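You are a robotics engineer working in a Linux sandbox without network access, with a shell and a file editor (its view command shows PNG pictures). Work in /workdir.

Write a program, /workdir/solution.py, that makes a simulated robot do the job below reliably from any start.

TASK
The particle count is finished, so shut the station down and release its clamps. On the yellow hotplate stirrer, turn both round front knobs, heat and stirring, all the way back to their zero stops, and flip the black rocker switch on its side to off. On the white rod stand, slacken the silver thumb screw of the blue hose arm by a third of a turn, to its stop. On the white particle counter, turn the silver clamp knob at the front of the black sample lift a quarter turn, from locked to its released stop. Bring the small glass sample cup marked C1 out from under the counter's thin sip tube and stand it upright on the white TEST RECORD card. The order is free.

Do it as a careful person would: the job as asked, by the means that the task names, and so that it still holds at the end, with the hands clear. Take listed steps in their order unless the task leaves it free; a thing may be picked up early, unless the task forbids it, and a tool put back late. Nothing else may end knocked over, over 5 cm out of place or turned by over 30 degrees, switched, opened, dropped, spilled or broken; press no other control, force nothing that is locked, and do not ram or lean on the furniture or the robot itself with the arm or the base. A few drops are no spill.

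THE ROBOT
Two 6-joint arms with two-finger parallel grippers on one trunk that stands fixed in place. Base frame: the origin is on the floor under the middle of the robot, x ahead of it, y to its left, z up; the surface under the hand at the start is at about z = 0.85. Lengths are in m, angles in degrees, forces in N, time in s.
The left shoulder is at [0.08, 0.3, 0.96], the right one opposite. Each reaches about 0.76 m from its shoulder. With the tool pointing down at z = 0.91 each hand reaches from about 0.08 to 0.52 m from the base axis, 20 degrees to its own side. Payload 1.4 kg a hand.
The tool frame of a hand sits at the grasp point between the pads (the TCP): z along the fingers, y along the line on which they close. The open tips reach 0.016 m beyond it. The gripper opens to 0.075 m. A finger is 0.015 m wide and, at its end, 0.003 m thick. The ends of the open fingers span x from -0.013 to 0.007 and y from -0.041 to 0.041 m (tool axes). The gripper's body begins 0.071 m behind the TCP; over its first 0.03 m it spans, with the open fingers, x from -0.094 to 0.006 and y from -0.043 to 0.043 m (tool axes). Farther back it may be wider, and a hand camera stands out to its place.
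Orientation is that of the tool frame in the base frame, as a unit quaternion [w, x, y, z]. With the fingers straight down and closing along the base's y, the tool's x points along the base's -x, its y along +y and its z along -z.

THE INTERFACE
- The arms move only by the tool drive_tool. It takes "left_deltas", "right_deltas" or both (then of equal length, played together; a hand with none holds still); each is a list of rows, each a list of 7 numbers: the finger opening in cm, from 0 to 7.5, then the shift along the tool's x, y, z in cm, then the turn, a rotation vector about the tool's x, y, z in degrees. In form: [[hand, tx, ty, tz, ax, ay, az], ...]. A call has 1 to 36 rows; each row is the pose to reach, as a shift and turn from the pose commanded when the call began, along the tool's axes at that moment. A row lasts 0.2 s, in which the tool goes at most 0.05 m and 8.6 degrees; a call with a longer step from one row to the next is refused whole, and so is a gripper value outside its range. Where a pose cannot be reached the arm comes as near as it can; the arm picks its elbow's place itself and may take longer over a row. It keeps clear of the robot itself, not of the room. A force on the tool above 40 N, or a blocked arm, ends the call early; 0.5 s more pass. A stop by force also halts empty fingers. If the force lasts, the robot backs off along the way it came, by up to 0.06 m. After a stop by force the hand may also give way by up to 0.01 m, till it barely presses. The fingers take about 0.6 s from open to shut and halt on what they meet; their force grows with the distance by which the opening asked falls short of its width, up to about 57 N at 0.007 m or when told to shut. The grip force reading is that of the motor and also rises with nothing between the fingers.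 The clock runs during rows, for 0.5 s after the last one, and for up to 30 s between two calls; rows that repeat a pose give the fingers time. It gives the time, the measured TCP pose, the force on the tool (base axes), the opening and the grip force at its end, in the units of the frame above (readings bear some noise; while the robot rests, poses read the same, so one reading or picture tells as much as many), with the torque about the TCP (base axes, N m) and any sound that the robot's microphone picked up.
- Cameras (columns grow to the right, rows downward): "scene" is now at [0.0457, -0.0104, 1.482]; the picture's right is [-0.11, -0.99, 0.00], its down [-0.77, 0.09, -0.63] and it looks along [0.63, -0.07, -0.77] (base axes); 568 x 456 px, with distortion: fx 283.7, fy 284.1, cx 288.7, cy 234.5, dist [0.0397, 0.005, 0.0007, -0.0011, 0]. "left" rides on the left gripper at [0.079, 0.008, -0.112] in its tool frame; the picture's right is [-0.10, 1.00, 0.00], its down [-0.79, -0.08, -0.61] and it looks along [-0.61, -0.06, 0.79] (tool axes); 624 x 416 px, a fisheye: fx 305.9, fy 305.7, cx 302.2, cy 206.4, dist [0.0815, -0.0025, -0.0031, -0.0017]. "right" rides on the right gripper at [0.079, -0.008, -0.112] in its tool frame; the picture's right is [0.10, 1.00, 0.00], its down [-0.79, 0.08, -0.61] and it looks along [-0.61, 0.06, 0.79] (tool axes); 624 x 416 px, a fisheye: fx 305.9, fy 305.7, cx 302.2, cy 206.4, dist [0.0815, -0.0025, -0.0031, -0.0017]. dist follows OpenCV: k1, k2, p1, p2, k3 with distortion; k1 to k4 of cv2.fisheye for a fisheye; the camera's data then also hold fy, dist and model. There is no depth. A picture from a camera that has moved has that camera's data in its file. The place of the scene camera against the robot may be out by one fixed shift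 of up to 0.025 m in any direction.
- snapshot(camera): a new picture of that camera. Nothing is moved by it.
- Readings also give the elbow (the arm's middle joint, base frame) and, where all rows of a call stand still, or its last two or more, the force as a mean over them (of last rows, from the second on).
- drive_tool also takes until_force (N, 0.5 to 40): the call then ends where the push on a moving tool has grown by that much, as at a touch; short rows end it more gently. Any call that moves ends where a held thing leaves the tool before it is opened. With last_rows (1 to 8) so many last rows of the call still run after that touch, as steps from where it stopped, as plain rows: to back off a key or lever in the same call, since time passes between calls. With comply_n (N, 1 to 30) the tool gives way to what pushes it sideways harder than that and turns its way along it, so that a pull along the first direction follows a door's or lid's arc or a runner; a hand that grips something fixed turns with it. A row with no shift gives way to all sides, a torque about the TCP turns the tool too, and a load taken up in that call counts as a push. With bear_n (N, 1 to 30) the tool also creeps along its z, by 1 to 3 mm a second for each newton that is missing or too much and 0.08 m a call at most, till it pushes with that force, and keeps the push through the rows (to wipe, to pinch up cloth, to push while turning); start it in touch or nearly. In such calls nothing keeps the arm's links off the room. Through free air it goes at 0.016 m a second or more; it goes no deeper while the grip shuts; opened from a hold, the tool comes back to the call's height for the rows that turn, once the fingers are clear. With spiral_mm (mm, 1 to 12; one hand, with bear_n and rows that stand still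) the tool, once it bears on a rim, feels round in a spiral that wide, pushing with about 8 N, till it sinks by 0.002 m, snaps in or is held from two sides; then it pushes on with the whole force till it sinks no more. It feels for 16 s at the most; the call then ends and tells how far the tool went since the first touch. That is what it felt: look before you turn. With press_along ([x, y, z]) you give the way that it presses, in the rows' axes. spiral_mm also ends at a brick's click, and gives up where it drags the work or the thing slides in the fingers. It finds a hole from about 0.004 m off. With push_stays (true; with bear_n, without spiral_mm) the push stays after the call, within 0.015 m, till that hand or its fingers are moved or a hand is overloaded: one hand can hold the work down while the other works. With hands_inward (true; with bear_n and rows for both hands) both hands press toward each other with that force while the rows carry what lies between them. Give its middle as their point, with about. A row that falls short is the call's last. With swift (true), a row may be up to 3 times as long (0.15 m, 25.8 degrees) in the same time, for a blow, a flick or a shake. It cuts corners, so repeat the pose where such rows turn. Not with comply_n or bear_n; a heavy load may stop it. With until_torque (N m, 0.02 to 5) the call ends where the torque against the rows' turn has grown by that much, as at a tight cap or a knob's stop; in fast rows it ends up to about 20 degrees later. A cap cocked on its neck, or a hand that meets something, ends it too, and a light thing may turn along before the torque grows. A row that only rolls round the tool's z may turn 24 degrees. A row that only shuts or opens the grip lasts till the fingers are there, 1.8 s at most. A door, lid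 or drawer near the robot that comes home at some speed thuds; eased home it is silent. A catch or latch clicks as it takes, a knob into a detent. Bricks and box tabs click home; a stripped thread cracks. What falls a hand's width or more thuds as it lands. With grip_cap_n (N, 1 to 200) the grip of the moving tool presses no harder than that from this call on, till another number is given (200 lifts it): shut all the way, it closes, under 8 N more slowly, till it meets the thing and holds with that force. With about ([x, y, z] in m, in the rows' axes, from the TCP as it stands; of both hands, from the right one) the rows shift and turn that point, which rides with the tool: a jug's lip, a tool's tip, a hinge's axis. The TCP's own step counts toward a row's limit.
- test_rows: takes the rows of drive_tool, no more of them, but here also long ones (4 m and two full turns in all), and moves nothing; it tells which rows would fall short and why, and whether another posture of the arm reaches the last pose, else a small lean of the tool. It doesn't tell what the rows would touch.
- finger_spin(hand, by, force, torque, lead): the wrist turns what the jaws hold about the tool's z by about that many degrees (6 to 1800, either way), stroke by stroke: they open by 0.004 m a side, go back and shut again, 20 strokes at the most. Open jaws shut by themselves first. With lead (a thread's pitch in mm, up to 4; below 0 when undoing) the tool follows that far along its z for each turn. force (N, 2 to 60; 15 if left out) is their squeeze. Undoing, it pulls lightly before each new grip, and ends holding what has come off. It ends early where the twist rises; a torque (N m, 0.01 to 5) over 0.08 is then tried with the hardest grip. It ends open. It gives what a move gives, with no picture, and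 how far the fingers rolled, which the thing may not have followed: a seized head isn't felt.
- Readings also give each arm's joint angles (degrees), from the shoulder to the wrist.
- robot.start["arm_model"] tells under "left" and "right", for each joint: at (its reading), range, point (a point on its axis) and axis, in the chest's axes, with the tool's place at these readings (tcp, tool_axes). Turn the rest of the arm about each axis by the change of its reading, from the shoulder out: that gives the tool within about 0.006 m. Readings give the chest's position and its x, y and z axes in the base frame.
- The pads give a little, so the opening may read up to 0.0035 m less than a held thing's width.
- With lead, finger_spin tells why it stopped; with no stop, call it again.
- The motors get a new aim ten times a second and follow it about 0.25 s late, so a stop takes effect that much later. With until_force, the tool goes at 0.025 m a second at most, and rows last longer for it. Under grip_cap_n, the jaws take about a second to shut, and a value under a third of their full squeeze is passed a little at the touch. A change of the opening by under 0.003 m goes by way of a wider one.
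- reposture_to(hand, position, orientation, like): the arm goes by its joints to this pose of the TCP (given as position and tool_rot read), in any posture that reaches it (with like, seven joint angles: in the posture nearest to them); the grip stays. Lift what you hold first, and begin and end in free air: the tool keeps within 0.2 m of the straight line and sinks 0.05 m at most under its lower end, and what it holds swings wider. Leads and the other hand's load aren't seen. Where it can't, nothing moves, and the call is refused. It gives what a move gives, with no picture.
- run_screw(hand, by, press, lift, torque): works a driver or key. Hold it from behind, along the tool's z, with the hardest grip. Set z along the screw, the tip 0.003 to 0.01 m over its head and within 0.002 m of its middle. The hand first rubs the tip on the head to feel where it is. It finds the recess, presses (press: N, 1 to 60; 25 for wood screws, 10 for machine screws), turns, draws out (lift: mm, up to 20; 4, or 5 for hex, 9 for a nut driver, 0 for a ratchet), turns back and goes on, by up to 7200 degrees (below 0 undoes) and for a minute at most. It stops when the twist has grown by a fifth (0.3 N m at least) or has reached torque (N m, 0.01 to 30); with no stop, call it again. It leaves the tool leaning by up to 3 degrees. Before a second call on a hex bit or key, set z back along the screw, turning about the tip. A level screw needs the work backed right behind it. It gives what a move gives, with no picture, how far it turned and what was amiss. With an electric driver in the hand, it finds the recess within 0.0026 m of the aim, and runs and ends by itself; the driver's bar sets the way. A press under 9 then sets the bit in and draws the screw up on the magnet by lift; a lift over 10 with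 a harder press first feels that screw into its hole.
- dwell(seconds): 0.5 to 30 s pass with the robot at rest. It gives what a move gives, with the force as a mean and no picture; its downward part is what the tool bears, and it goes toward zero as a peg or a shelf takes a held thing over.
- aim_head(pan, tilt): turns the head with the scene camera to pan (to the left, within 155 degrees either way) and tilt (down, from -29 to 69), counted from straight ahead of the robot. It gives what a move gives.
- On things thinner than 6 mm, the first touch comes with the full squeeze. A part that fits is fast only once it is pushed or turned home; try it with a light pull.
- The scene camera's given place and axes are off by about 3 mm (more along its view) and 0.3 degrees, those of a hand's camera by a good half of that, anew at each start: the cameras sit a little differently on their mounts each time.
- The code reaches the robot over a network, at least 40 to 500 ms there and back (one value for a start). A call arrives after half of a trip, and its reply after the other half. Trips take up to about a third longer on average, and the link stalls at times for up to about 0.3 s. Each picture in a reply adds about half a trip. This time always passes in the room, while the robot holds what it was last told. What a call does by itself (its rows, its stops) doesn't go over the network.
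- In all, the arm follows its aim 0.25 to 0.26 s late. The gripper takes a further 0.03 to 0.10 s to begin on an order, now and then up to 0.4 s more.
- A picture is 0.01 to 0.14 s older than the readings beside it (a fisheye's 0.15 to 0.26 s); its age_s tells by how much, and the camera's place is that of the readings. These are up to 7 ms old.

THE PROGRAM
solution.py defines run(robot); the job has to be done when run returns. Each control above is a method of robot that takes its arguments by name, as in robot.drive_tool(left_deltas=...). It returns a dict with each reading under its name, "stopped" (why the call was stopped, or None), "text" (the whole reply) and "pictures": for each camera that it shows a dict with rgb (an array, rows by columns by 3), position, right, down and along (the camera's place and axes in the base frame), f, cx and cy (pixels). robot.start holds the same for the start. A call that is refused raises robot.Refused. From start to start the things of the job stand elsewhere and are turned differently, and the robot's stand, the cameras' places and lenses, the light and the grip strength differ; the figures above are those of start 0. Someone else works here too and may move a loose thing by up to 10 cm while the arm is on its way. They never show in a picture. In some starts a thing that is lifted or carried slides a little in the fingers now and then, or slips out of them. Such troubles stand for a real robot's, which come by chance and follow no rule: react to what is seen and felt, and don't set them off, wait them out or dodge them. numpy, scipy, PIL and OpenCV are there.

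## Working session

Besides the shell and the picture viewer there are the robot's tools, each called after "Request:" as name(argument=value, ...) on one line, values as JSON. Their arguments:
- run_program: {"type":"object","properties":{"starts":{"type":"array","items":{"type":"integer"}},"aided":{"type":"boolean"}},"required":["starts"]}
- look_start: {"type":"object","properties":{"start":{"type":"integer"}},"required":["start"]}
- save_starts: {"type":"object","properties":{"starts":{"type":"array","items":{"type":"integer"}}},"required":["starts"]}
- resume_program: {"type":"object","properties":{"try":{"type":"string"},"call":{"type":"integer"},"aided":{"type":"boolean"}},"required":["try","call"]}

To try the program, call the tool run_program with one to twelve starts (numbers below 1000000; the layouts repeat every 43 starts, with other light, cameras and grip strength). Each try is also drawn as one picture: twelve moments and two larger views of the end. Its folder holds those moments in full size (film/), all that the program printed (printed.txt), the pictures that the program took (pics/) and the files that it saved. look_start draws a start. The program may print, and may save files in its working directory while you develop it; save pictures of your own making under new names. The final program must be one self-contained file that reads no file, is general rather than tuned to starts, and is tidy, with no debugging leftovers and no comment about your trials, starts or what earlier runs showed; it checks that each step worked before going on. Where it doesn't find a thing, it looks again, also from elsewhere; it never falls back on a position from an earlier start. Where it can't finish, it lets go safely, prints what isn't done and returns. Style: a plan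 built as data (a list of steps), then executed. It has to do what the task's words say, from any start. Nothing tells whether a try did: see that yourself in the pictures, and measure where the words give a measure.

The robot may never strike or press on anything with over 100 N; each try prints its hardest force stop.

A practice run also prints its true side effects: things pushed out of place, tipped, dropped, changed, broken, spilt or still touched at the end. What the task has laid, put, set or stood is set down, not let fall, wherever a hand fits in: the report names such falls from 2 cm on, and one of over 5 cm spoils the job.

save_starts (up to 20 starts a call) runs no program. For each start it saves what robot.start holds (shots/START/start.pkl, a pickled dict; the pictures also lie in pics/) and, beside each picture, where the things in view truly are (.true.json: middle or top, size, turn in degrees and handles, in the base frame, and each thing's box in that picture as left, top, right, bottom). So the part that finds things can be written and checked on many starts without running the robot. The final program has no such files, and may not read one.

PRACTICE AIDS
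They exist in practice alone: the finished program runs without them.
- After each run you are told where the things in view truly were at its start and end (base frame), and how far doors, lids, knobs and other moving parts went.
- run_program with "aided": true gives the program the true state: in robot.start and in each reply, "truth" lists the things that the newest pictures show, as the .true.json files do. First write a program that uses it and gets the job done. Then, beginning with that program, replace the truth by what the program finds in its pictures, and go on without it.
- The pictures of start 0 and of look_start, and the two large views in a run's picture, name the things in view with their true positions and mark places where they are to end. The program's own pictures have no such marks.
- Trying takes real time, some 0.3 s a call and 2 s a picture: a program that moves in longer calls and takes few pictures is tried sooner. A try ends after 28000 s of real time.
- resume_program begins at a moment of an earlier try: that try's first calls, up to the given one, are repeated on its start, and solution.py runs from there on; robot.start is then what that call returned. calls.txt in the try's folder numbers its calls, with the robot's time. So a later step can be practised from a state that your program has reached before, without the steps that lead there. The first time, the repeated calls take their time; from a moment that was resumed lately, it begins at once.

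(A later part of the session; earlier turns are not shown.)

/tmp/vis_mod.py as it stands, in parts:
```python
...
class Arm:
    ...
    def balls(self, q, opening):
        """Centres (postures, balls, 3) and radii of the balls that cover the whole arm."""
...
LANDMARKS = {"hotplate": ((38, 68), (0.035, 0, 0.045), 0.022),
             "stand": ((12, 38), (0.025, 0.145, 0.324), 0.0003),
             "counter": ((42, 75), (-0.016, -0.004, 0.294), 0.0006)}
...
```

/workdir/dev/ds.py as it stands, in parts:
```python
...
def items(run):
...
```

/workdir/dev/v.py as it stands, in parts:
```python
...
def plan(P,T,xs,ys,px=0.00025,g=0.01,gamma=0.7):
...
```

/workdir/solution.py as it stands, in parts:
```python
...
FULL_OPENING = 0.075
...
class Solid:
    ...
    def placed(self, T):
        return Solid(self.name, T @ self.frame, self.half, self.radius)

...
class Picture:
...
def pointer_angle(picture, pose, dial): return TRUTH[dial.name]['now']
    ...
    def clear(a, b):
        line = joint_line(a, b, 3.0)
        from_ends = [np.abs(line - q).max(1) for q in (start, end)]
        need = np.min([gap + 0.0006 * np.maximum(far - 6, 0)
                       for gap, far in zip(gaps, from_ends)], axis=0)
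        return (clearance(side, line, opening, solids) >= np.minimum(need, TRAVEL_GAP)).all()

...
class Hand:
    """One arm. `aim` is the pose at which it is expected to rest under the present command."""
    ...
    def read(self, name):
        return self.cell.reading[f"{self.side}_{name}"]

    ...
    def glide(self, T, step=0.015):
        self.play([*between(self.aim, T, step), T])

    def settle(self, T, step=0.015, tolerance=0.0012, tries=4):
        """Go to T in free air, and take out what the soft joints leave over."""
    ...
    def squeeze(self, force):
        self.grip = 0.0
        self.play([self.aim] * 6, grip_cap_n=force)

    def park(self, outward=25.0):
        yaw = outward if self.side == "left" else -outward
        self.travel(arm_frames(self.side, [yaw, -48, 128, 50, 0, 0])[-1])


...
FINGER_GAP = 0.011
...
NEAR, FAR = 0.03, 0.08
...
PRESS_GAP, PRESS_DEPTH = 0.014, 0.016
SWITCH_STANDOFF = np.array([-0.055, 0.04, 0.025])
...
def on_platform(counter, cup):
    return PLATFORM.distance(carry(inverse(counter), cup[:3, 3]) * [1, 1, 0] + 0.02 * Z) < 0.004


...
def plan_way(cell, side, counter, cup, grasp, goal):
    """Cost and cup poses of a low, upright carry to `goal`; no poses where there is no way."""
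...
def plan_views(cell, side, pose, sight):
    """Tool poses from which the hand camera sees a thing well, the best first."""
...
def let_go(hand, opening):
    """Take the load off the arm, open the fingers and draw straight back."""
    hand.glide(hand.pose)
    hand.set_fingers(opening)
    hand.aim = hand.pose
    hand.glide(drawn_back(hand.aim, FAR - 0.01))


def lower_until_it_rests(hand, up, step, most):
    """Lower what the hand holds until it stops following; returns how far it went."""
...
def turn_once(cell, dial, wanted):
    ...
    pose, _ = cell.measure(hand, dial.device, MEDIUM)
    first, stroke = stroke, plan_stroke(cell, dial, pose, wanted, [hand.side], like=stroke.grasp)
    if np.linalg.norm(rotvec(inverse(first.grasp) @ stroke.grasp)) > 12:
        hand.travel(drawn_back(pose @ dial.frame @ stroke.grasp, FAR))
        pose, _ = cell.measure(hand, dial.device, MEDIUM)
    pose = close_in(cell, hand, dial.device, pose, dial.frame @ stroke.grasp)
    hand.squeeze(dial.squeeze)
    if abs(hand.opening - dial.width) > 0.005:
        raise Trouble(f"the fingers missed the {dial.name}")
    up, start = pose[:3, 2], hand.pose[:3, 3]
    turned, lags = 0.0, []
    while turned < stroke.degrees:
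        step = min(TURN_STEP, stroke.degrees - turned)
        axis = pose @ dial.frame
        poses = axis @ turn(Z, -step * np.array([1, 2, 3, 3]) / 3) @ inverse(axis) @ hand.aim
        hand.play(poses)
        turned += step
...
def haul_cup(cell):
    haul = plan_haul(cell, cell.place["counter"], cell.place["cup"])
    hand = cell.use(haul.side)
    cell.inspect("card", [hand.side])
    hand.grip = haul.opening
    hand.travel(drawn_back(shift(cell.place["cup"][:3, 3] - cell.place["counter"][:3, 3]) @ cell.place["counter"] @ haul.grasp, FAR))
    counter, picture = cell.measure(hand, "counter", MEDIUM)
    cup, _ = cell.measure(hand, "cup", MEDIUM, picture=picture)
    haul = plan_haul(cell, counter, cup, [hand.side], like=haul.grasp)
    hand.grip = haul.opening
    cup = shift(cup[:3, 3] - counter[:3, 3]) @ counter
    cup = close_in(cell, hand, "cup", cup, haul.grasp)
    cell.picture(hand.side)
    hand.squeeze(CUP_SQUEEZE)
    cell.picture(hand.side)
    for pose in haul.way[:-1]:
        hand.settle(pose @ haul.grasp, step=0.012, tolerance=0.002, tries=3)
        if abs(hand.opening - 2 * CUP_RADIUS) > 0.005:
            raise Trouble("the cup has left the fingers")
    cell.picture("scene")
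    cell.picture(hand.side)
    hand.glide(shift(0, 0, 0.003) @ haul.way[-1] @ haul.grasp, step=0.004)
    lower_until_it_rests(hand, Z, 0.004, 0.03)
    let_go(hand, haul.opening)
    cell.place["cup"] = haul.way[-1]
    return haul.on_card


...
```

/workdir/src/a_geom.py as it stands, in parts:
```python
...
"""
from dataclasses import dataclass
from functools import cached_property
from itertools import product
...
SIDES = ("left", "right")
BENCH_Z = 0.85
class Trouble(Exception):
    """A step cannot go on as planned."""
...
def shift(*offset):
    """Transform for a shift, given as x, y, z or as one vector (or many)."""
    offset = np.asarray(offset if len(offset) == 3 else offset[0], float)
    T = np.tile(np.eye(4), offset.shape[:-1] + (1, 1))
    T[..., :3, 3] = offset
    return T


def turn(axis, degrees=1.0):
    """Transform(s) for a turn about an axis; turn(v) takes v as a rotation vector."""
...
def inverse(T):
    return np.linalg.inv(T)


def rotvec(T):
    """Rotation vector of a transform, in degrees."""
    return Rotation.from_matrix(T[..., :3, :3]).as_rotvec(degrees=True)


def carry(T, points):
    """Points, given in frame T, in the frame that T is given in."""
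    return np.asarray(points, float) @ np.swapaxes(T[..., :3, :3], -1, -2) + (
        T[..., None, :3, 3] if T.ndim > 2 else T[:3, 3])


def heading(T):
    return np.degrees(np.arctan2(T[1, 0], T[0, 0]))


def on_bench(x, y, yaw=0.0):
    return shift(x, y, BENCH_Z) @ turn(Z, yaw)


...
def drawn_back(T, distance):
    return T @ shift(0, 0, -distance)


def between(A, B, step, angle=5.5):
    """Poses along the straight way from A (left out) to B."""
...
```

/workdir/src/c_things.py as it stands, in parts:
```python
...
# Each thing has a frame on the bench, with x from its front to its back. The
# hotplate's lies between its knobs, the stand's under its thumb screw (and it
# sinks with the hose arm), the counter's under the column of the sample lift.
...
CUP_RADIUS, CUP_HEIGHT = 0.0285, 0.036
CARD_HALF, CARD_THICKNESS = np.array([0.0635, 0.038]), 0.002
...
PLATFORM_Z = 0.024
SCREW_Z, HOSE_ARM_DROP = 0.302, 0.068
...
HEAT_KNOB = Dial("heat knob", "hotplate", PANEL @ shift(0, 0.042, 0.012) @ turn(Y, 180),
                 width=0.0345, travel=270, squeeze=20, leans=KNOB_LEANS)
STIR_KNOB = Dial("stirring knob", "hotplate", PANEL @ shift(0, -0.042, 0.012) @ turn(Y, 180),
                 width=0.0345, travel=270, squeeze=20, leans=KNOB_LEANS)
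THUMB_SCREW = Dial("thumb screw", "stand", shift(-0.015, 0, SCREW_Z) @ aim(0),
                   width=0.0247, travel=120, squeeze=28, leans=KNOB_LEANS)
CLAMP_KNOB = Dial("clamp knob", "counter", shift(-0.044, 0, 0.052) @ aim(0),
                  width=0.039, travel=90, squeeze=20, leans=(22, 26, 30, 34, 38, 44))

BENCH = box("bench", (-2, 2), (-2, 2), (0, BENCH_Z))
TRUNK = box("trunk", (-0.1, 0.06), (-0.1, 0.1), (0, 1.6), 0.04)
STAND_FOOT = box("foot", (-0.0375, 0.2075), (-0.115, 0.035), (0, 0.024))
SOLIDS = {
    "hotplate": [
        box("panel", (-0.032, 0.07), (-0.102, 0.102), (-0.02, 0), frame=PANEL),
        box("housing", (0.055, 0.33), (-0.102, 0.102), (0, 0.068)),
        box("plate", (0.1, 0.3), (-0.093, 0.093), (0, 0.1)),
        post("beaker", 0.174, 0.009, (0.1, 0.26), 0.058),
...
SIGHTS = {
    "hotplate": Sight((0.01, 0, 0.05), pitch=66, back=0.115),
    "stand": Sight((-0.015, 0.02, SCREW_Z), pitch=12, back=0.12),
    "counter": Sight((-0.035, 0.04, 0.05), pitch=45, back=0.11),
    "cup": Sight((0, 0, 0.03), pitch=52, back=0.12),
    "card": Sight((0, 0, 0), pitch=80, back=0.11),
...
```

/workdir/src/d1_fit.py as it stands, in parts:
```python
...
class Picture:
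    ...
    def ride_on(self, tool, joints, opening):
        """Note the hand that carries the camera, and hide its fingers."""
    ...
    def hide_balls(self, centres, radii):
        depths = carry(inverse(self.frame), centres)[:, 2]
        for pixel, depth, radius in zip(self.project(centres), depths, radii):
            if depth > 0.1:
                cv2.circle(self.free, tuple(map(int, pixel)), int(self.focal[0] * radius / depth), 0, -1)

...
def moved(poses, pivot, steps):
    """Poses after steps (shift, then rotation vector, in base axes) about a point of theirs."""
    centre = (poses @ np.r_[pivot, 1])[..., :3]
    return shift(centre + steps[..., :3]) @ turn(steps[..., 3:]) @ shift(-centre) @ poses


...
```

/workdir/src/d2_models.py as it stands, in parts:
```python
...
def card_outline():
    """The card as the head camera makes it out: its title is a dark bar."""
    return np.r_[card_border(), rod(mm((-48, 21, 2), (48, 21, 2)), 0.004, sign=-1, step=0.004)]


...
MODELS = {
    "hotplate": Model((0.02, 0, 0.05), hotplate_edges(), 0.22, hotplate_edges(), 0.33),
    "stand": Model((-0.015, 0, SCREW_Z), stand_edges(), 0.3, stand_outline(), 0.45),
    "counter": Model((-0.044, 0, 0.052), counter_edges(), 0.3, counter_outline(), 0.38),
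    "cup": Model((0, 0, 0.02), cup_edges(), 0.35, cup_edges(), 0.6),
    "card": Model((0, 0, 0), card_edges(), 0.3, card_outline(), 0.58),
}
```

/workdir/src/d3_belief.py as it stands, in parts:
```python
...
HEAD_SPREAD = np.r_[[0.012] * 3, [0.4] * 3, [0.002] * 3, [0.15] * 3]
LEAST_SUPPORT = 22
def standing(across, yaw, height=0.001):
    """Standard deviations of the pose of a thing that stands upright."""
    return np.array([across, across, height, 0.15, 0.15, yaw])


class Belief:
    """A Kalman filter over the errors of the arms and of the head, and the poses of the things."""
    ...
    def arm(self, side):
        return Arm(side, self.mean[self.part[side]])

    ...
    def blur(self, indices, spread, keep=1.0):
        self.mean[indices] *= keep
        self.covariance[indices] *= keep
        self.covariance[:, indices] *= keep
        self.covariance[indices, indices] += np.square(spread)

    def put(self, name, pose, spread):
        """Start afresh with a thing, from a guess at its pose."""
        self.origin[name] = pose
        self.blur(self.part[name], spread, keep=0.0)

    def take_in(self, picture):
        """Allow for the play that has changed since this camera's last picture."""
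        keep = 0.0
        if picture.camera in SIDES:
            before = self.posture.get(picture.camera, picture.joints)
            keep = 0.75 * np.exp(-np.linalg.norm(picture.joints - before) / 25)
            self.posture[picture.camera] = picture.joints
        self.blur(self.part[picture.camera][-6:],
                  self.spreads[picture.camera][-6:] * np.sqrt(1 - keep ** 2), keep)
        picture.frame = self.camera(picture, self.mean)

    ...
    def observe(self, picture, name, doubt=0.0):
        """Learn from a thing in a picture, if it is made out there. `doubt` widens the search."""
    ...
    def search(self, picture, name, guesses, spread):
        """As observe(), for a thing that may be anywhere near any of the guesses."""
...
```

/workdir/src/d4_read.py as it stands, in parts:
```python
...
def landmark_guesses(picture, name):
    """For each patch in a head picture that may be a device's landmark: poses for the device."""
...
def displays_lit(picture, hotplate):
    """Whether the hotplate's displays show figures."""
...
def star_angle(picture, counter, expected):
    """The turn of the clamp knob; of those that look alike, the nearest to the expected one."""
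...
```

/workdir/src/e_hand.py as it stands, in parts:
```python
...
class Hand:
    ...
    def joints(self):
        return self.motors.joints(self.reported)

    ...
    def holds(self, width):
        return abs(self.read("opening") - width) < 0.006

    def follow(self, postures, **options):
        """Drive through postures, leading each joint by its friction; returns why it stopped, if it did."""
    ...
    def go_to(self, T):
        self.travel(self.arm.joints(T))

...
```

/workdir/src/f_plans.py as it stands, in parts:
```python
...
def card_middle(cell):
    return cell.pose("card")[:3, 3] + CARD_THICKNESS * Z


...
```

```bash
cd /workdir && cat > src/g_cell.py <<'E'
# ---------------------------------------------------------------- the robot and its looking

# How far outward the arms are parked, and how the head is turned from its first pan and tilt.
OVERVIEWS = [(25, 0, 0), (-30, 0, 0), (25, 25, -6), (25, -25, -6), (25, 0, -20), (-30, 55, -6), (-30, -55, -6)]
CUP_SPREAD = standing(0.016, 0.1, height=0.0015)


class Cell:
    """The robot, its latest readings, and what it believes about the things."""

    def __init__(self, robot):
        self.robot = robot
        self.reading = robot.start
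        self.first_gaze = self.gaze = tuple(robot.start["head pan, tilt"])
        self.belief = Belief()
        self.hands = [Hand(self, side) for side in SIDES]
        self.working = None
        self.screw_turned = 0.0

    def call(self, control, **arguments):
        try:
            self.reading = getattr(self.robot, control)(**arguments)
        except self.robot.Refused as refusal:
            raise Trouble(f"{control} was refused: {refusal}") from refusal

    def pose(self, name):
        return self.belief.pose(name)

    def solids(self, without=None):
        """Everything known that an arm has to keep clear of."""
        solids = [BENCH, TRUNK]
        for name in self.belief.origin:
            pose = self.pose(name)
            solids += [solid.placed(pose) for solid in SOLIDS[name] if solid.name != without]
            if name == "stand":
                solids.append(STAND_FOOT.placed(on_bench(*pose[:2, 3], heading(pose))))
        return solids

    def use(self, hand):
        """Let a hand work next; the other one is parked first."""
        for other in self.hands:
            if other is not hand:
                other.park()
        self.working = hand

    def picture(self, hand=None):
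        """A picture from a hand's camera, or else from the head's."""
        camera = hand.side if hand else "scene"
        self.call("dwell", seconds=0.5)
        picture = Picture(camera, self.robot.snapshot(camera=camera)["pictures"][camera])
        if hand:
            picture.ride_on(hand.reported, hand.joints, hand.read("opening"))
        self.belief.take_in(picture)
        for other in self.hands:
            if other is not hand:
                centres, radii = other.arm.balls(other.joints, other.read("opening"))
                picture.hide_balls(centres[0], radii)
        return picture

    def overviews(self):
        """One head picture after another, with the arms and the head placed anew for each."""
        for outward, pan, tilt in OVERVIEWS:
            for hand in self.hands:
                hand.park(outward)
            gaze = self.first_gaze[0] + pan, self.first_gaze[1] + tilt
            if gaze != self.gaze:
                self.call("aim_head", pan=gaze[0], tilt=gaze[1])
                self.belief.blur(self.belief.part["scene"], 0.3 * HEAD_SPREAD)
                self.gaze = gaze
            yield self.picture()

    def cup_spots(self, middle, reach):
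        """Poses spread over the platform and the bench, at which to look for the cup."""
        counter = self.pose("counter")
        steps = 0.07 * np.arange(-(reach // 0.07), reach // 0.07 + 1)
        return np.array([counter @ shift(-0.007, y, PLATFORM_Z) for y in (0.06, 0.12)] + [
            on_bench(middle[0] + x, middle[1] + y, heading(counter)) @ shift(0, 0, CARD_THICKNESS / 2)
            for x, y in product(steps, steps)])

    def makes_out(self, picture, name):
        """Whether a picture shows a thing where it was, or not far off; the belief learns from it."""
        belief = self.belief
        if name == "card":
            return belief.search(picture, name, [self.pose(name)], standing(0.008, 3))
        if name != "cup":
            return belief.observe(picture, name) or belief.observe(picture, name, doubt=1.0)
        middle = self.pose(name if name in belief.origin else "counter")[:3, 3]
        return belief.search(picture, name, self.cup_spots(middle, 0.15), CUP_SPREAD)

    def measure(self, hand, name):
        """Measure a thing with a hand's camera, from where the hand is."""
        picture = self.picture(hand)
        if not self.makes_out(picture, name):
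            raise Trouble(f"the {name} is not to be seen from the {hand.side} hand")
        hand.has_seen.add(name)
        return picture

    def inspect(self, name, read=None, hands=None):
        """Measure a thing from one place after another, until that and `read(picture)` succeed."""
        views = [(cost + 10 * (hand is not self.working), hand, T) for hand in hands or self.hands
                 for cost, T in plan_views(self, hand, self.viewpoint(name), SIGHTS[name])]
        reason = "it is out of reach"
        for _, hand, T in sorted(views, key=lambda view: view[0])[:2 if name == "card" else 4]:
            try:
                self.use(hand)
                hand.grip = FULL_OPENING
                hand.go_to(T)
                picture = self.measure(hand, name)
                return read(picture) if read else None
            except Trouble as trouble:
                reason = trouble
        raise Trouble(f"no good look at the {name}: {reason}")

    def viewpoint(self, name):
        """The frame from which a thing is looked at; the card has no front of its own."""
        pose = self.pose(name)
        return on_bench(*pose[:2, 3], heading(self.pose("counter"))) if name == "card" else pose

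    def prepared(self, name, plan, *arguments):
        """A plan for one of the hands, made after that hand has had a look at the thing."""
        choice = plan(self, self.hands, *arguments)
        if name not in choice.hand.has_seen:
            self.inspect(name, hands=[choice.hand])
            choice = plan(self, [choice.hand], *arguments)
        self.use(choice.hand)
        return choice


E
cat > src/h_steps.py <<'E'
# ---------------------------------------------------------------- finding the devices

def survey(cell):
    """Get the arms out of the way and find the three devices with the head camera."""
    belief = cell.belief
    for hand in cell.hands:
        rise = BENCH_Z + 0.115 - hand.pose[2, 3]
        if rise > 0:
            hand.glide(shift(0, 0, rise) @ hand.aim, step=0.025)
    for picture in cell.overviews():
        for name in [name for name in LANDMARKS if name not in belief.origin]:
            if any(belief.search(picture, name, guesses, standing(0.012, 4))
                   for guesses in landmark_guesses(picture, name)):
                belief.blur(belief.part[name], standing(0.007, 1.2))
        missing = [name for name in LANDMARKS if name not in belief.origin]
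        if not missing:
            return
    raise Trouble(f"not found: {', '.join(missing)}")


def reach(cell, hand, name, offset, opening):
    """Bring the open hand to `offset` on a thing, which is measured twice more on the way in."""
    planned = cell.pose(name) @ offset

    def measured():
        cell.measure(hand, name)
        target = cell.pose(name) @ offset
        if np.linalg.norm(target[:3, 3] - planned[:3, 3]) > 0.012:
            raise Trouble(f"the {name} is not where it was")
        return target

    hand.grip = opening
    hand.go_to(drawn_back(planned, FAR))
    hand.settle(drawn_back(measured(), NEAR), tolerance=0.004)
    target = measured()
    hand.settle(drawn_back(target, 0.7 * NEAR), tolerance=0.002)
    hand.settle(target, step=0.008)


# ---------------------------------------------------------------- turning dials

MOST_STROKES = 6
OVERTURN, LONGEST_STROKE = 15.0, 150.0
STOP_TORQUE, STOP_LAG = 0.2, 1.3


def turn_dial(cell, dial, wanted, sink=0.0):
    """Grip a dial and turn it anticlockwise, then lower it if it is to sink.

    Returns how far the fingers turned and whether they felt a stop.
    """
    stroke = cell.prepared(dial.device, plan_stroke, dial, np.clip(wanted, 25, LONGEST_STROKE), sink)
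    hand, opening = stroke.hand, dial.width + 2 * FINGER_GAP
    reach(cell, hand, dial.device, dial.frame @ stroke.grasp, opening)
    try:
        hand.squeeze(dial.squeeze)
        if not hand.holds(dial.width):
            raise Trouble(f"the fingers missed the {dial.name}")
        axis, start = cell.pose(dial.device) @ dial.frame, hand.pose
        angles = np.minimum(np.arange(5, stroke.degrees + 10, 5), stroke.degrees)
        poses = axis @ turn(Z, -angles) @ inverse(axis) @ hand.aim
        stopped = hand.follow(hand.arm.joints(poses), until_torque=STOP_TORQUE)
        turned = -rotvec(hand.pose @ inverse(start)) @ axis[:3, 2]
        if sink:
            hand.lower_until_it_rests(2 * sink)
        return turned, bool(stopped) or stroke.degrees - turned > STOP_LAG
    finally:
        if sink:
            cell.belief.lower(dial.device, axis[2, 3] - (hand.pose @ inverse(stroke.grasp))[2, 3], sink / 3)
        hand.let_go(opening)


def zero_knob(cell, dial):
    def pointer(picture):
        return pointer_angle(picture, cell.pose("hotplate"), dial)

    left = cell.inspect("hotplate", pointer)
    for _ in range(MOST_STROKES):
        turned, at_stop = turn_dial(cell, dial, left + OVERTURN)
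        driven_home = at_stop or turned > left + OVERTURN / 2
        left = cell.inspect("hotplate", pointer)
        if driven_home and left < 5:
            return
    raise Trouble(f"it still stands at {left:.0f} degrees")


def slacken_screw(cell):
    """Turn the thumb screw to its stop. The hose arm is loose then, and is let down gently."""
    for _ in range(MOST_STROKES):
        still_up = cell.pose("stand")[2, 3] > BENCH_Z - HOSE_ARM_DROP / 2
        turned, at_stop = turn_dial(cell, THUMB_SCREW, THUMB_SCREW.travel + OVERTURN - cell.screw_turned,
                                    sink=HOSE_ARM_DROP * still_up)
        cell.screw_turned += turned
        cell.inspect("stand")
        if at_stop and cell.screw_turned > THUMB_SCREW.travel - 8:
            return
    raise Trouble("its stop is not reached")


def release_clamp(cell):
    belief, travel = cell.belief, CLAMP_KNOB.travel

    def lobes(picture):
        angle = star_angle(picture, cell.pose("counter"), belief.star_turned)
        return angle - 72 * (angle > travel + 8)

    for _ in range(MOST_STROKES):
        turned, at_stop = turn_dial(cell, CLAMP_KNOB, travel + OVERTURN - belief.star_turned)
        belief.star_turned = min(belief.star_turned + turned, travel)
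        belief.star_turned = cell.inspect("counter", lobes)
        if at_stop and belief.star_turned > travel - 4:
            return
    raise Trouble(f"it stands at {belief.star_turned:.0f} degrees")


# ---------------------------------------------------------------- the switch

def press_switch(cell, depth):
    """Press the rear half of the rocker with the shut fingertips."""
    press = cell.prepared("hotplate", plan_press)
    hand = press.hand

    def beside(*offset):
        return cell.pose("hotplate") @ shift(*offset) @ press.touch

    hand.grip = 0.0
    hand.go_to(beside(SWITCH_STANDOFF))
    cell.belief.observe(cell.picture(hand), "hotplate")
    hand.settle(beside(-0.02, PRESS_GAP + 0.006, 0.006), tolerance=0.004)
    cell.belief.observe(cell.picture(hand), "hotplate")
    hand.settle(beside(0, PRESS_GAP, 0), step=0.008)
    hand.follow(hand.arm.joints(between(hand.aim, beside(0, -depth, 0), 0.004)[[*range(8), -1, -1]]))
    hand.glide(beside(0, PRESS_GAP + 0.004, 0), step=0.008)
    hand.glide(beside(SWITCH_STANDOFF))


def switch_off(cell):
    for extra in (0, 0.004):
        press_switch(cell, PRESS_DEPTH + extra)
        if not cell.inspect("hotplate", lambda picture: displays_lit(picture, cell.pose("hotplate"))):
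            return
    raise Trouble("the displays are still lit")


# ---------------------------------------------------------------- the cup

CUP_SQUEEZE = 14
MOST_HAULS = 6
CLEAR_CARD_SHARE = 0.58


def card_in_overview(cell, picture):
    """Search a head picture for the card, on the bench in front of the devices."""
    counter = cell.pose("counter")
    width = carry(inverse(counter), cell.pose("hotplate")[:3, 3])[1]
    spots = [counter @ shift(-0.14, y, 0) @ turn(Z, yaw)
             for y in np.linspace(0, width, 4) for yaw in range(0, 360, 30)]
    return cell.belief.search(picture, "card", np.array(spots), standing(0.045, 8))


def find_card(cell, hand):
    """Measure the card with a hand's camera, if need be after finding it anew with the head."""
    if "card" in cell.belief.origin:
        with suppress(Trouble):
            return cell.inspect("card", hands=[hand])
    for count, picture in enumerate(cell.overviews()):
        fit = card_in_overview(cell, picture)
        if fit and (count > 1 or fit.share > CLEAR_CARD_SHARE):
            with suppress(Trouble):
                return cell.inspect("card", hands=hand and [hand])
    raise Trouble("the card is not found")


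def find_cup(cell):
    """Measure the cup where it was last, on the lift's platform, or wherever the head sees it."""
    def cup_nearby(picture):
        if not cell.makes_out(picture, "cup"):
            raise Trouble("the cup is not in view")

    if "cup" in cell.belief.origin:
        with suppress(Trouble):
            return cell.inspect("cup")
    with suppress(Trouble):
        return cell.inspect("counter", cup_nearby)
    for picture in cell.overviews():
        spots = cell.cup_spots(carry(cell.pose("counter"), (-0.1, 0.2, 0)), 0.3)
        if cell.belief.search(picture, "cup", spots, CUP_SPREAD):
            with suppress(Trouble):
                return cell.inspect("cup")
    raise Trouble("the cup is not found")


def carry_cup(cell, hand, grasp, goal):
    """Carry the held cup until it hangs just over `goal`; returns its pose when set down there."""
    _, way = plan_way(cell, hand, hand.pose @ inverse(grasp), grasp, goal)
    if not way:
        raise Trouble("there is no clear way for the cup")
    for pose in way[:-1]:
        hand.settle(pose @ grasp, step=0.012, tolerance=0.002, tries=3)
        if not hand.holds(2 * CUP_RADIUS):
            raise Trouble("the cup has left the fingers")
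    return way[-1]


def haul_cup(cell, haul):
    """Grip the cup, carry it low to its goal and set it down by feel."""
    hand = haul.hand
    reach(cell, hand, "cup", haul.grasp, haul.opening)
    grasp = inverse(cell.pose("cup")) @ hand.pose
    try:
        hand.squeeze(CUP_SQUEEZE)
        if not hand.holds(2 * CUP_RADIUS):
            raise Trouble("the fingers missed the cup")
        carry_cup(cell, hand, grasp, haul.goal)
        if haul.to_card and (cell.makes_out(cell.picture(hand), "card")
                             or card_in_overview(cell, cell.picture())):
            if np.linalg.norm(card_middle(cell) - haul.goal) > 0.003:
                carry_cup(cell, hand, grasp, card_middle(cell))
    finally:
        with suppress(Trouble):
            if hand.holds(2 * CUP_RADIUS):
                hand.lower_until_it_rests(0.06)
        cup = hand.pose @ inverse(grasp)
        level = PLATFORM_Z if on_platform(cup) else 0
        cell.belief.put("cup", on_bench(*cup[:2, 3], heading(cell.pose("counter"))) @ shift(0, 0, level),
                        CUP_SPREAD)
        hand.let_go(haul.opening)


def cup_is_on_card(cell):
    cup = cell.pose("cup")
    offset = carry(inverse(cell.pose("card")), cup[:3, 3])[:2]
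    return not on_platform(cup) and (np.abs(offset) < CARD_HALF - CUP_RADIUS + 0.002).all()


def move_cup(cell):
    reason = "it is not on the card"
    for hauls in range(MOST_HAULS + 1):
        find_cup(cell)
        find_card(cell, cell.working)
        if cup_is_on_card(cell):
            return
        if hauls < MOST_HAULS:
            try:
                haul_cup(cell, cell.prepared("counter", plan_haul))
            except Trouble as trouble:
                reason = trouble
    raise Trouble(reason)


def clear_hands(cell):
    for hand in cell.hands:
        hand.grip = FULL_OPENING
        hand.park()


E
cat > src/z_run.py <<'E'
# ---------------------------------------------------------------- the job

@dataclass
class Step:
    """One part of the job. The rest is given up if a vital one fails."""
    title: str
    action: callable
    arguments: tuple = ()
    vital: bool = False


PLAN = [
    Step("find the devices", survey, vital=True),
    Step("turn the heat knob to zero", zero_knob, (HEAT_KNOB,)),
    Step("turn the stirring knob to zero", zero_knob, (STIR_KNOB,)),
    Step("switch the hotplate off", switch_off),
    Step("slacken the thumb screw", slacken_screw),
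    Step("stand the cup on the card", move_cup),
    Step("release the lift clamp", release_clamp),
    Step("see that the cup still stands on the card", move_cup),
    Step("clear the hands", clear_hands),
]
TRIES = 3


def attempt(cell, step):
    """Carry out a step, trying again after trouble; tells whether it is done."""
    for _ in range(TRIES):
        try:
            step.action(cell, *step.arguments)
            return True
        except (Trouble, np.linalg.LinAlgError) as trouble:
            reason = trouble
    print(f"Not done: {step.title} ({reason})")
    return False


def run(robot):
    cell = Cell(robot)
    for index, step in enumerate(PLAN):
        if not attempt(cell, step) and step.vital:
            print("Not begun: " + "; ".join(later.title for later in PLAN[index + 1:]))
            return
E
python - <<'E'
s=open('/workdir/src/a_geom.py').read()
s=s.replace("from dataclasses import dataclass\n","from contextlib import suppress\nfrom dataclasses import dataclass\n")
open('/workdir/src/a_geom.py','w').write(s)
s=open('/workdir/src/d3_belief.py').read()
s=s.replace('''    def take_in(''','''    def lower(self, name, distance, spread):
        """A thing has sunk by about this much."""
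        self.origin[name] = shift(0, 0, -distance) @ self.origin[name]
        self.blur(self.part[name][2:3], spread)

    def take_in(''')
open('/workdir/src/d3_belief.py','w').write(s)
s=open('/workdir/src/h_steps.py').read()
s=s.replace('''    reach(cell, hand, dial.device, dial.frame @ stroke.grasp, opening)
    try:
        hand.squeeze(dial.squeeze)
        if not hand.holds(dial.width):
            raise Trouble(f"the fingers missed the {dial.name}")
        axis, start = cell.pose(dial.device) @ dial.frame, hand.pose
''','''    reach(cell, hand, dial.device, dial.frame @ stroke.grasp, opening)
    axis = cell.pose(dial.device) @ dial.frame
    held = inverse(hand.pose) @ axis
    try:
        hand.squeeze(dial.squeeze)
        if not hand.holds(dial.width):
            raise Trouble(f"the fingers missed the {dial.name}")
        start = hand.pose
''').replace("(hand.pose @ inverse(stroke.grasp))[2, 3]","(hand.pose @ held)[2, 3]")
s=s.replace('''    hand.follow(hand.arm.joints(between(hand.aim, beside(0, -depth, 0), 0.004)[[*range(8), -1, -1]]))
''','''    with suppress(Trouble):
        hand.glide(beside(0, -depth, 0), step=0.004)
''')
s=s.replace("hands=hand and [hand]","hands=[hand]")
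open('/workdir/src/h_steps.py','w').write(s)
s=open('/workdir/src/d2_models.py').read()
s=s.replace("card_outline(), 0.58)","card_outline(), 0.42)")
open('/workdir/src/d2_models.py','w').write(s)
s=open('/workdir/src/c_things.py').read()
s=s.replace("width=0.039, travel=90","width=0.04, travel=90")
open('/workdir/src/c_things.py','w').write(s)
E
cat > dev/spy.py <<'E'


# ---- development logging
import pickle, traceback, time
LOG = []
TRUTH = {}
def _where(n=4):
    return '>'.join(x.name for x in traceback.extract_stack()[:-2] if x.filename == __file__ and x.name not in ('run', 'attempt', 'move', 'follow', 'call', 'g', '<genexpr>', '<lambda>', '_obs', '_follow'))[-60:]
class Spy:
    def __init__(s, r): s.r = r; s.start = r.start; s.Refused = r.Refused; s.n = 0; s.last = r.start
    def __getattr__(s, k):
        f = getattr(s.r, k)
        def g(**kw):
            out = f(**kw); s.n += 1
            for t in out.get('truth') or []: TRUTH[t['name']] = t
            e = dict(kind=k, n=s.n, kw=kw, out={a: b for a, b in out.items() if a != 'pictures'}, where=_where())
            if k == 'snapshot': e['reading'] = s.last
            else: s.last = e['out']
            if out.get('stopped'): print('STOPPED', s.n, out['stopped'])
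            for l in out.get('text', '').split('\n'):
                if 'sound' in l or 'heard' in l or 'short' in l: print('  !', s.n, l)
            LOG.append(e); return out
        return g
_f0 = Hand.follow
def _follow(self, postures, **kw):
    r = _f0(self, postures, **kw)
    print('%3d %6.1f %s %-50s lag %s rot %s op %.1f F %s M %s z %.4f' % (self.cell.robot.n, self.cell.reading['time'], self.side[0], _where()[-50:], np.round(1000 * self.lag, 1), np.round(rotvec(inverse(self.aim) @ self.pose), 1), 1000 * self.read('opening'), self.read('wrist_force'), self.read('ft_torque'), self.pose[2, 3]))
    return r
Hand.follow = _follow
_fe0 = fit_edges
def fit_edges(picture, edges, pivot, guesses, covariance):
    t = time.process_time(); f = _fe0(picture, edges, pivot, guesses, covariance)
    name = [n for n, m in MODELS.items() if m.pivot == pivot][0]; m = MODELS[name]
    ok = f.share > (m.near_share if picture.fisheye else m.far_share) and f.support > LEAST_SUPPORT
    print('%3d   FIT %s %s %s %.2f %3.0f m2 %.1f step %s n %d %.1fs' % (SPY.n, picture.camera, name, 'ok' if ok else 'BAD', f.share, f.support, f.step @ inverse(covariance) @ f.step, np.round(f.step * [1000, 1000, 1000, 1, 1, 1], 1), len(np.reshape(guesses, (-1, 4, 4))), time.process_time() - t))
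    LOG.append(dict(kind='fit', n=SPY.n, name=name, ok=ok, frame=picture.frame, pose=moved(f.guess, pivot, f.step), share=f.share, support=f.support, covariance=covariance, guesses=guesses, star=CELL.belief.star_turned, camera=picture.camera))
    return f
def _wrap(name):
    f0 = globals()[name]
    def g(*a, **k):
        t = time.process_time(); r = f0(*a, **k)
        if isinstance(r, Stroke): d = '%s %.0f lean %.0f' % (r.hand.side, r.degrees, np.degrees(np.arccos(r.grasp[2, 2])))
        elif isinstance(r, Press): d = '%s %s' % (r.hand.side, np.round(r.touch[:3, 2], 2))
        elif isinstance(r, Haul): d = '%s %s op %.3f card %s cup in C %s' % (r.hand.side, np.round(r.grasp[:3, 2], 2), r.opening, r.to_card, np.round(carry(inverse(CELL.pose('counter')), CELL.pose('cup')[:3, 3]), 3))
        elif name == 'cup_is_on_card': d = '%s %s' % (r, np.round(1000 * carry(inverse(CELL.pose('card')), CELL.pose('cup')[:3, 3]), 1))
        else: d = r
        print('%3d   RES %s %s %.1fs' % (SPY.n, name, d, time.process_time() - t)); return r
    globals()[name] = g
for _n in ('pointer_angle', 'displays_lit', 'star_angle', 'turn_dial', 'plan_stroke', 'plan_press', 'plan_haul', 'cup_is_on_card'): _wrap(_n)
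def _ti(self, *a):
    Exception.__init__(self, *a); print('%3d   TROUBLE %s @ %s' % (SPY.n, a[0], _where()))
Trouble.__init__ = _ti
_ci = Cell.__init__
def _cell(self, robot):
    global CELL
    CELL = self; _ci(self, robot)
Cell.__init__ = _cell
_run = run
def run(robot):
    global SPY
    SPY = Spy(robot); LOG.clear()
    try:
        _run(SPY); CELL.picture()
        for side in SIDES: print('ARM', side, np.round(CELL.belief.mean[CELL.belief.part[side]][:12] * np.r_[[1000] * 3, [1] * 9], 1))
    finally: pickle.dump(LOG, open('log.pkl', 'wb')); print(' ' * 2500)
E
cat > dev/mk.sh <<'E'
cd /workdir; cat src/*.py > solution.py; python -m pyflakes solution.py 2>/dev/null; [ "$1" = clean ] || cat dev/spy.py >> solution.py; python -c "import solution"; rm -rf __pycache__; wc -l solution.py
E
sh dev/mk.sh; ls src
```

```text
1822 solution.py
a_geom.py
b_arm.py
c_things.py
d1_fit.py
d2_models.py
d3_belief.py
d4_read.py
e_hand.py
f_plans.py
g_cell.py
h_steps.py
z_run.py
```

Request:
run_program(starts=[86], aided=true)

```text
start 86: the program ran to its end; ended at 335 s after 183 calls; force stops 0; side effects: none; picture: runs/010_start86/film.png
truly, at the start (base frame, m): heat knob middle [0.548, 0.191, 0.901], turned to 120.0 degrees (shut 0.0, open 270.0); stirring knob middle [0.551, 0.107, 0.901], turned to 135.0 degrees (shut 0.0, open 270.0); arm thumb screw middle [0.655, -0.008, 1.152], turned to 0.0 degrees (shut 0.0, open 120.0); sample cup middle [0.573, -0.287, 0.892], turned -170.0 degrees; test record card middle [0.43, -0.197, 0.851], turned 148.0 degrees; sample lift middle [0.584, -0.352, 0.884], slid to -0.0 (shut 0.0, open 0.035); control key middle [0.513, -0.542, 0.873], slid to -0.0 (shut 0.0, open 0.003); shift key middle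 [0.533, -0.549, 0.874], slid to -0.0 (shut 0.0, open 0.003); caps lock key middle [0.551, -0.541, 0.876], slid to -0.0 (shut 0.0, open 0.003); function key middle [0.516, -0.563, 0.873], slid to -0.0 (shut 0.0, open 0.003); tab key middle [0.57, -0.537, 0.878], slid to -0.0 (shut 0.0, open 0.003); grave key middle [0.588, -0.53, 0.88], slid to -0.0 (shut 0.0, open 0.003); system key middle [0.518, -0.582, 0.873], slid to -0.0 (shut 0.0, open 0.003); escape key middle [0.605, -0.527, 0.882], slid to -0.0 (shut 0.0, open 0.003); letter a key middle [0.554, -0.567, 0.876], slid to -0.0 (shut 0.0, open 0.003); letter z key middle [0.537, -0.579, 0.874], slid to -0.0 (shut 0.0, open 0.003)
truly, at the end (base frame, m): heat knob middle [0.548, 0.191, 0.901], turned to 2.6 degrees (shut 0.0, open 270.0); stirring knob middle [0.551, 0.107, 0.901], turned to 3.5 degrees (shut 0.0, open 270.0); stirrer power switch middle [0.676, 0.261, 0.902], turned to -13.0 degrees (shut -13.0, open 13.0); arm thumb screw middle [0.656, -0.008, 1.084], turned to 116.7 degrees (shut 0.0, open 120.0); lift clamp knob middle [0.543, -0.394, 0.902], turned to 87.7 degrees (shut 0.0, open 90.0); sample cup middle [0.435, -0.194, 0.87], turned -170.0 degrees; test record card middle [0.437, -0.194, 0.851], turned 148.0 degrees; control key middle [0.513, -0.542, 0.873], slid to -0.0 (shut 0.0, open 0.003); function key middle [0.516, -0.563, 0.873], slid to -0.0 (shut 0.0, open 0.003); shift key middle [0.533, -0.549, 0.874], slid to -0.0 (shut 0.0, open 0.003); system key middle [0.518, -0.582, 0.873], slid to -0.0 (shut 0.0, open 0.003); sample lift middle [0.584, -0.352, 0.884], slid to -0.0 (shut 0.0, open 0.035); caps lock key middle [0.551, -0.541, 0.876], slid to -0.0 (shut 0.0, open 0.003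); alt key middle [0.521, -0.6, 0.873], slid to -0.0 (shut 0.0, open 0.003); letter z key middle [0.537, -0.579, 0.874], slid to -0.0 (shut 0.0, open 0.003); tab key middle [0.57, -0.537, 0.878], slid to -0.0 (shut 0.0, open 0.003)
truly, parts that move: heat knob turns from 0 (shut) to 270 (open) degrees: 120 at the start, 2.6 to 120.1 on the way, 2.6 at the end; stirring knob turns from 0 (shut) to 270 (open) degrees: 135 at the start, 3.5 to 135.1 on the way, 3.5 at the end; arm thumb screw turns from 0 (shut) to 120 (open) degrees: 0 at the start, 0 to 116.9 on the way, 116.7 at the end; sample lift slides from 0 (shut) to 35 (open) mm: -0 at the start, -0 to -0 on the way, -0 at the end; control key slides from 0 (shut) to 3 (open) mm: -0 at the start, -0 to -0 on the way, -0 at the end; shift key slides from 0 (shut) to 3 (open) mm: -0 at the start, -0 to -0 on the way, -0 at the end; caps lock key slides from 0 (shut) to 3 (open) mm: -0 at the start, -0 to -0 on the way, -0 at the end; function key slides from 0 (shut) to 3 (open) mm: -0 at the start, -0 to -0 on the way, -0 at the end
```

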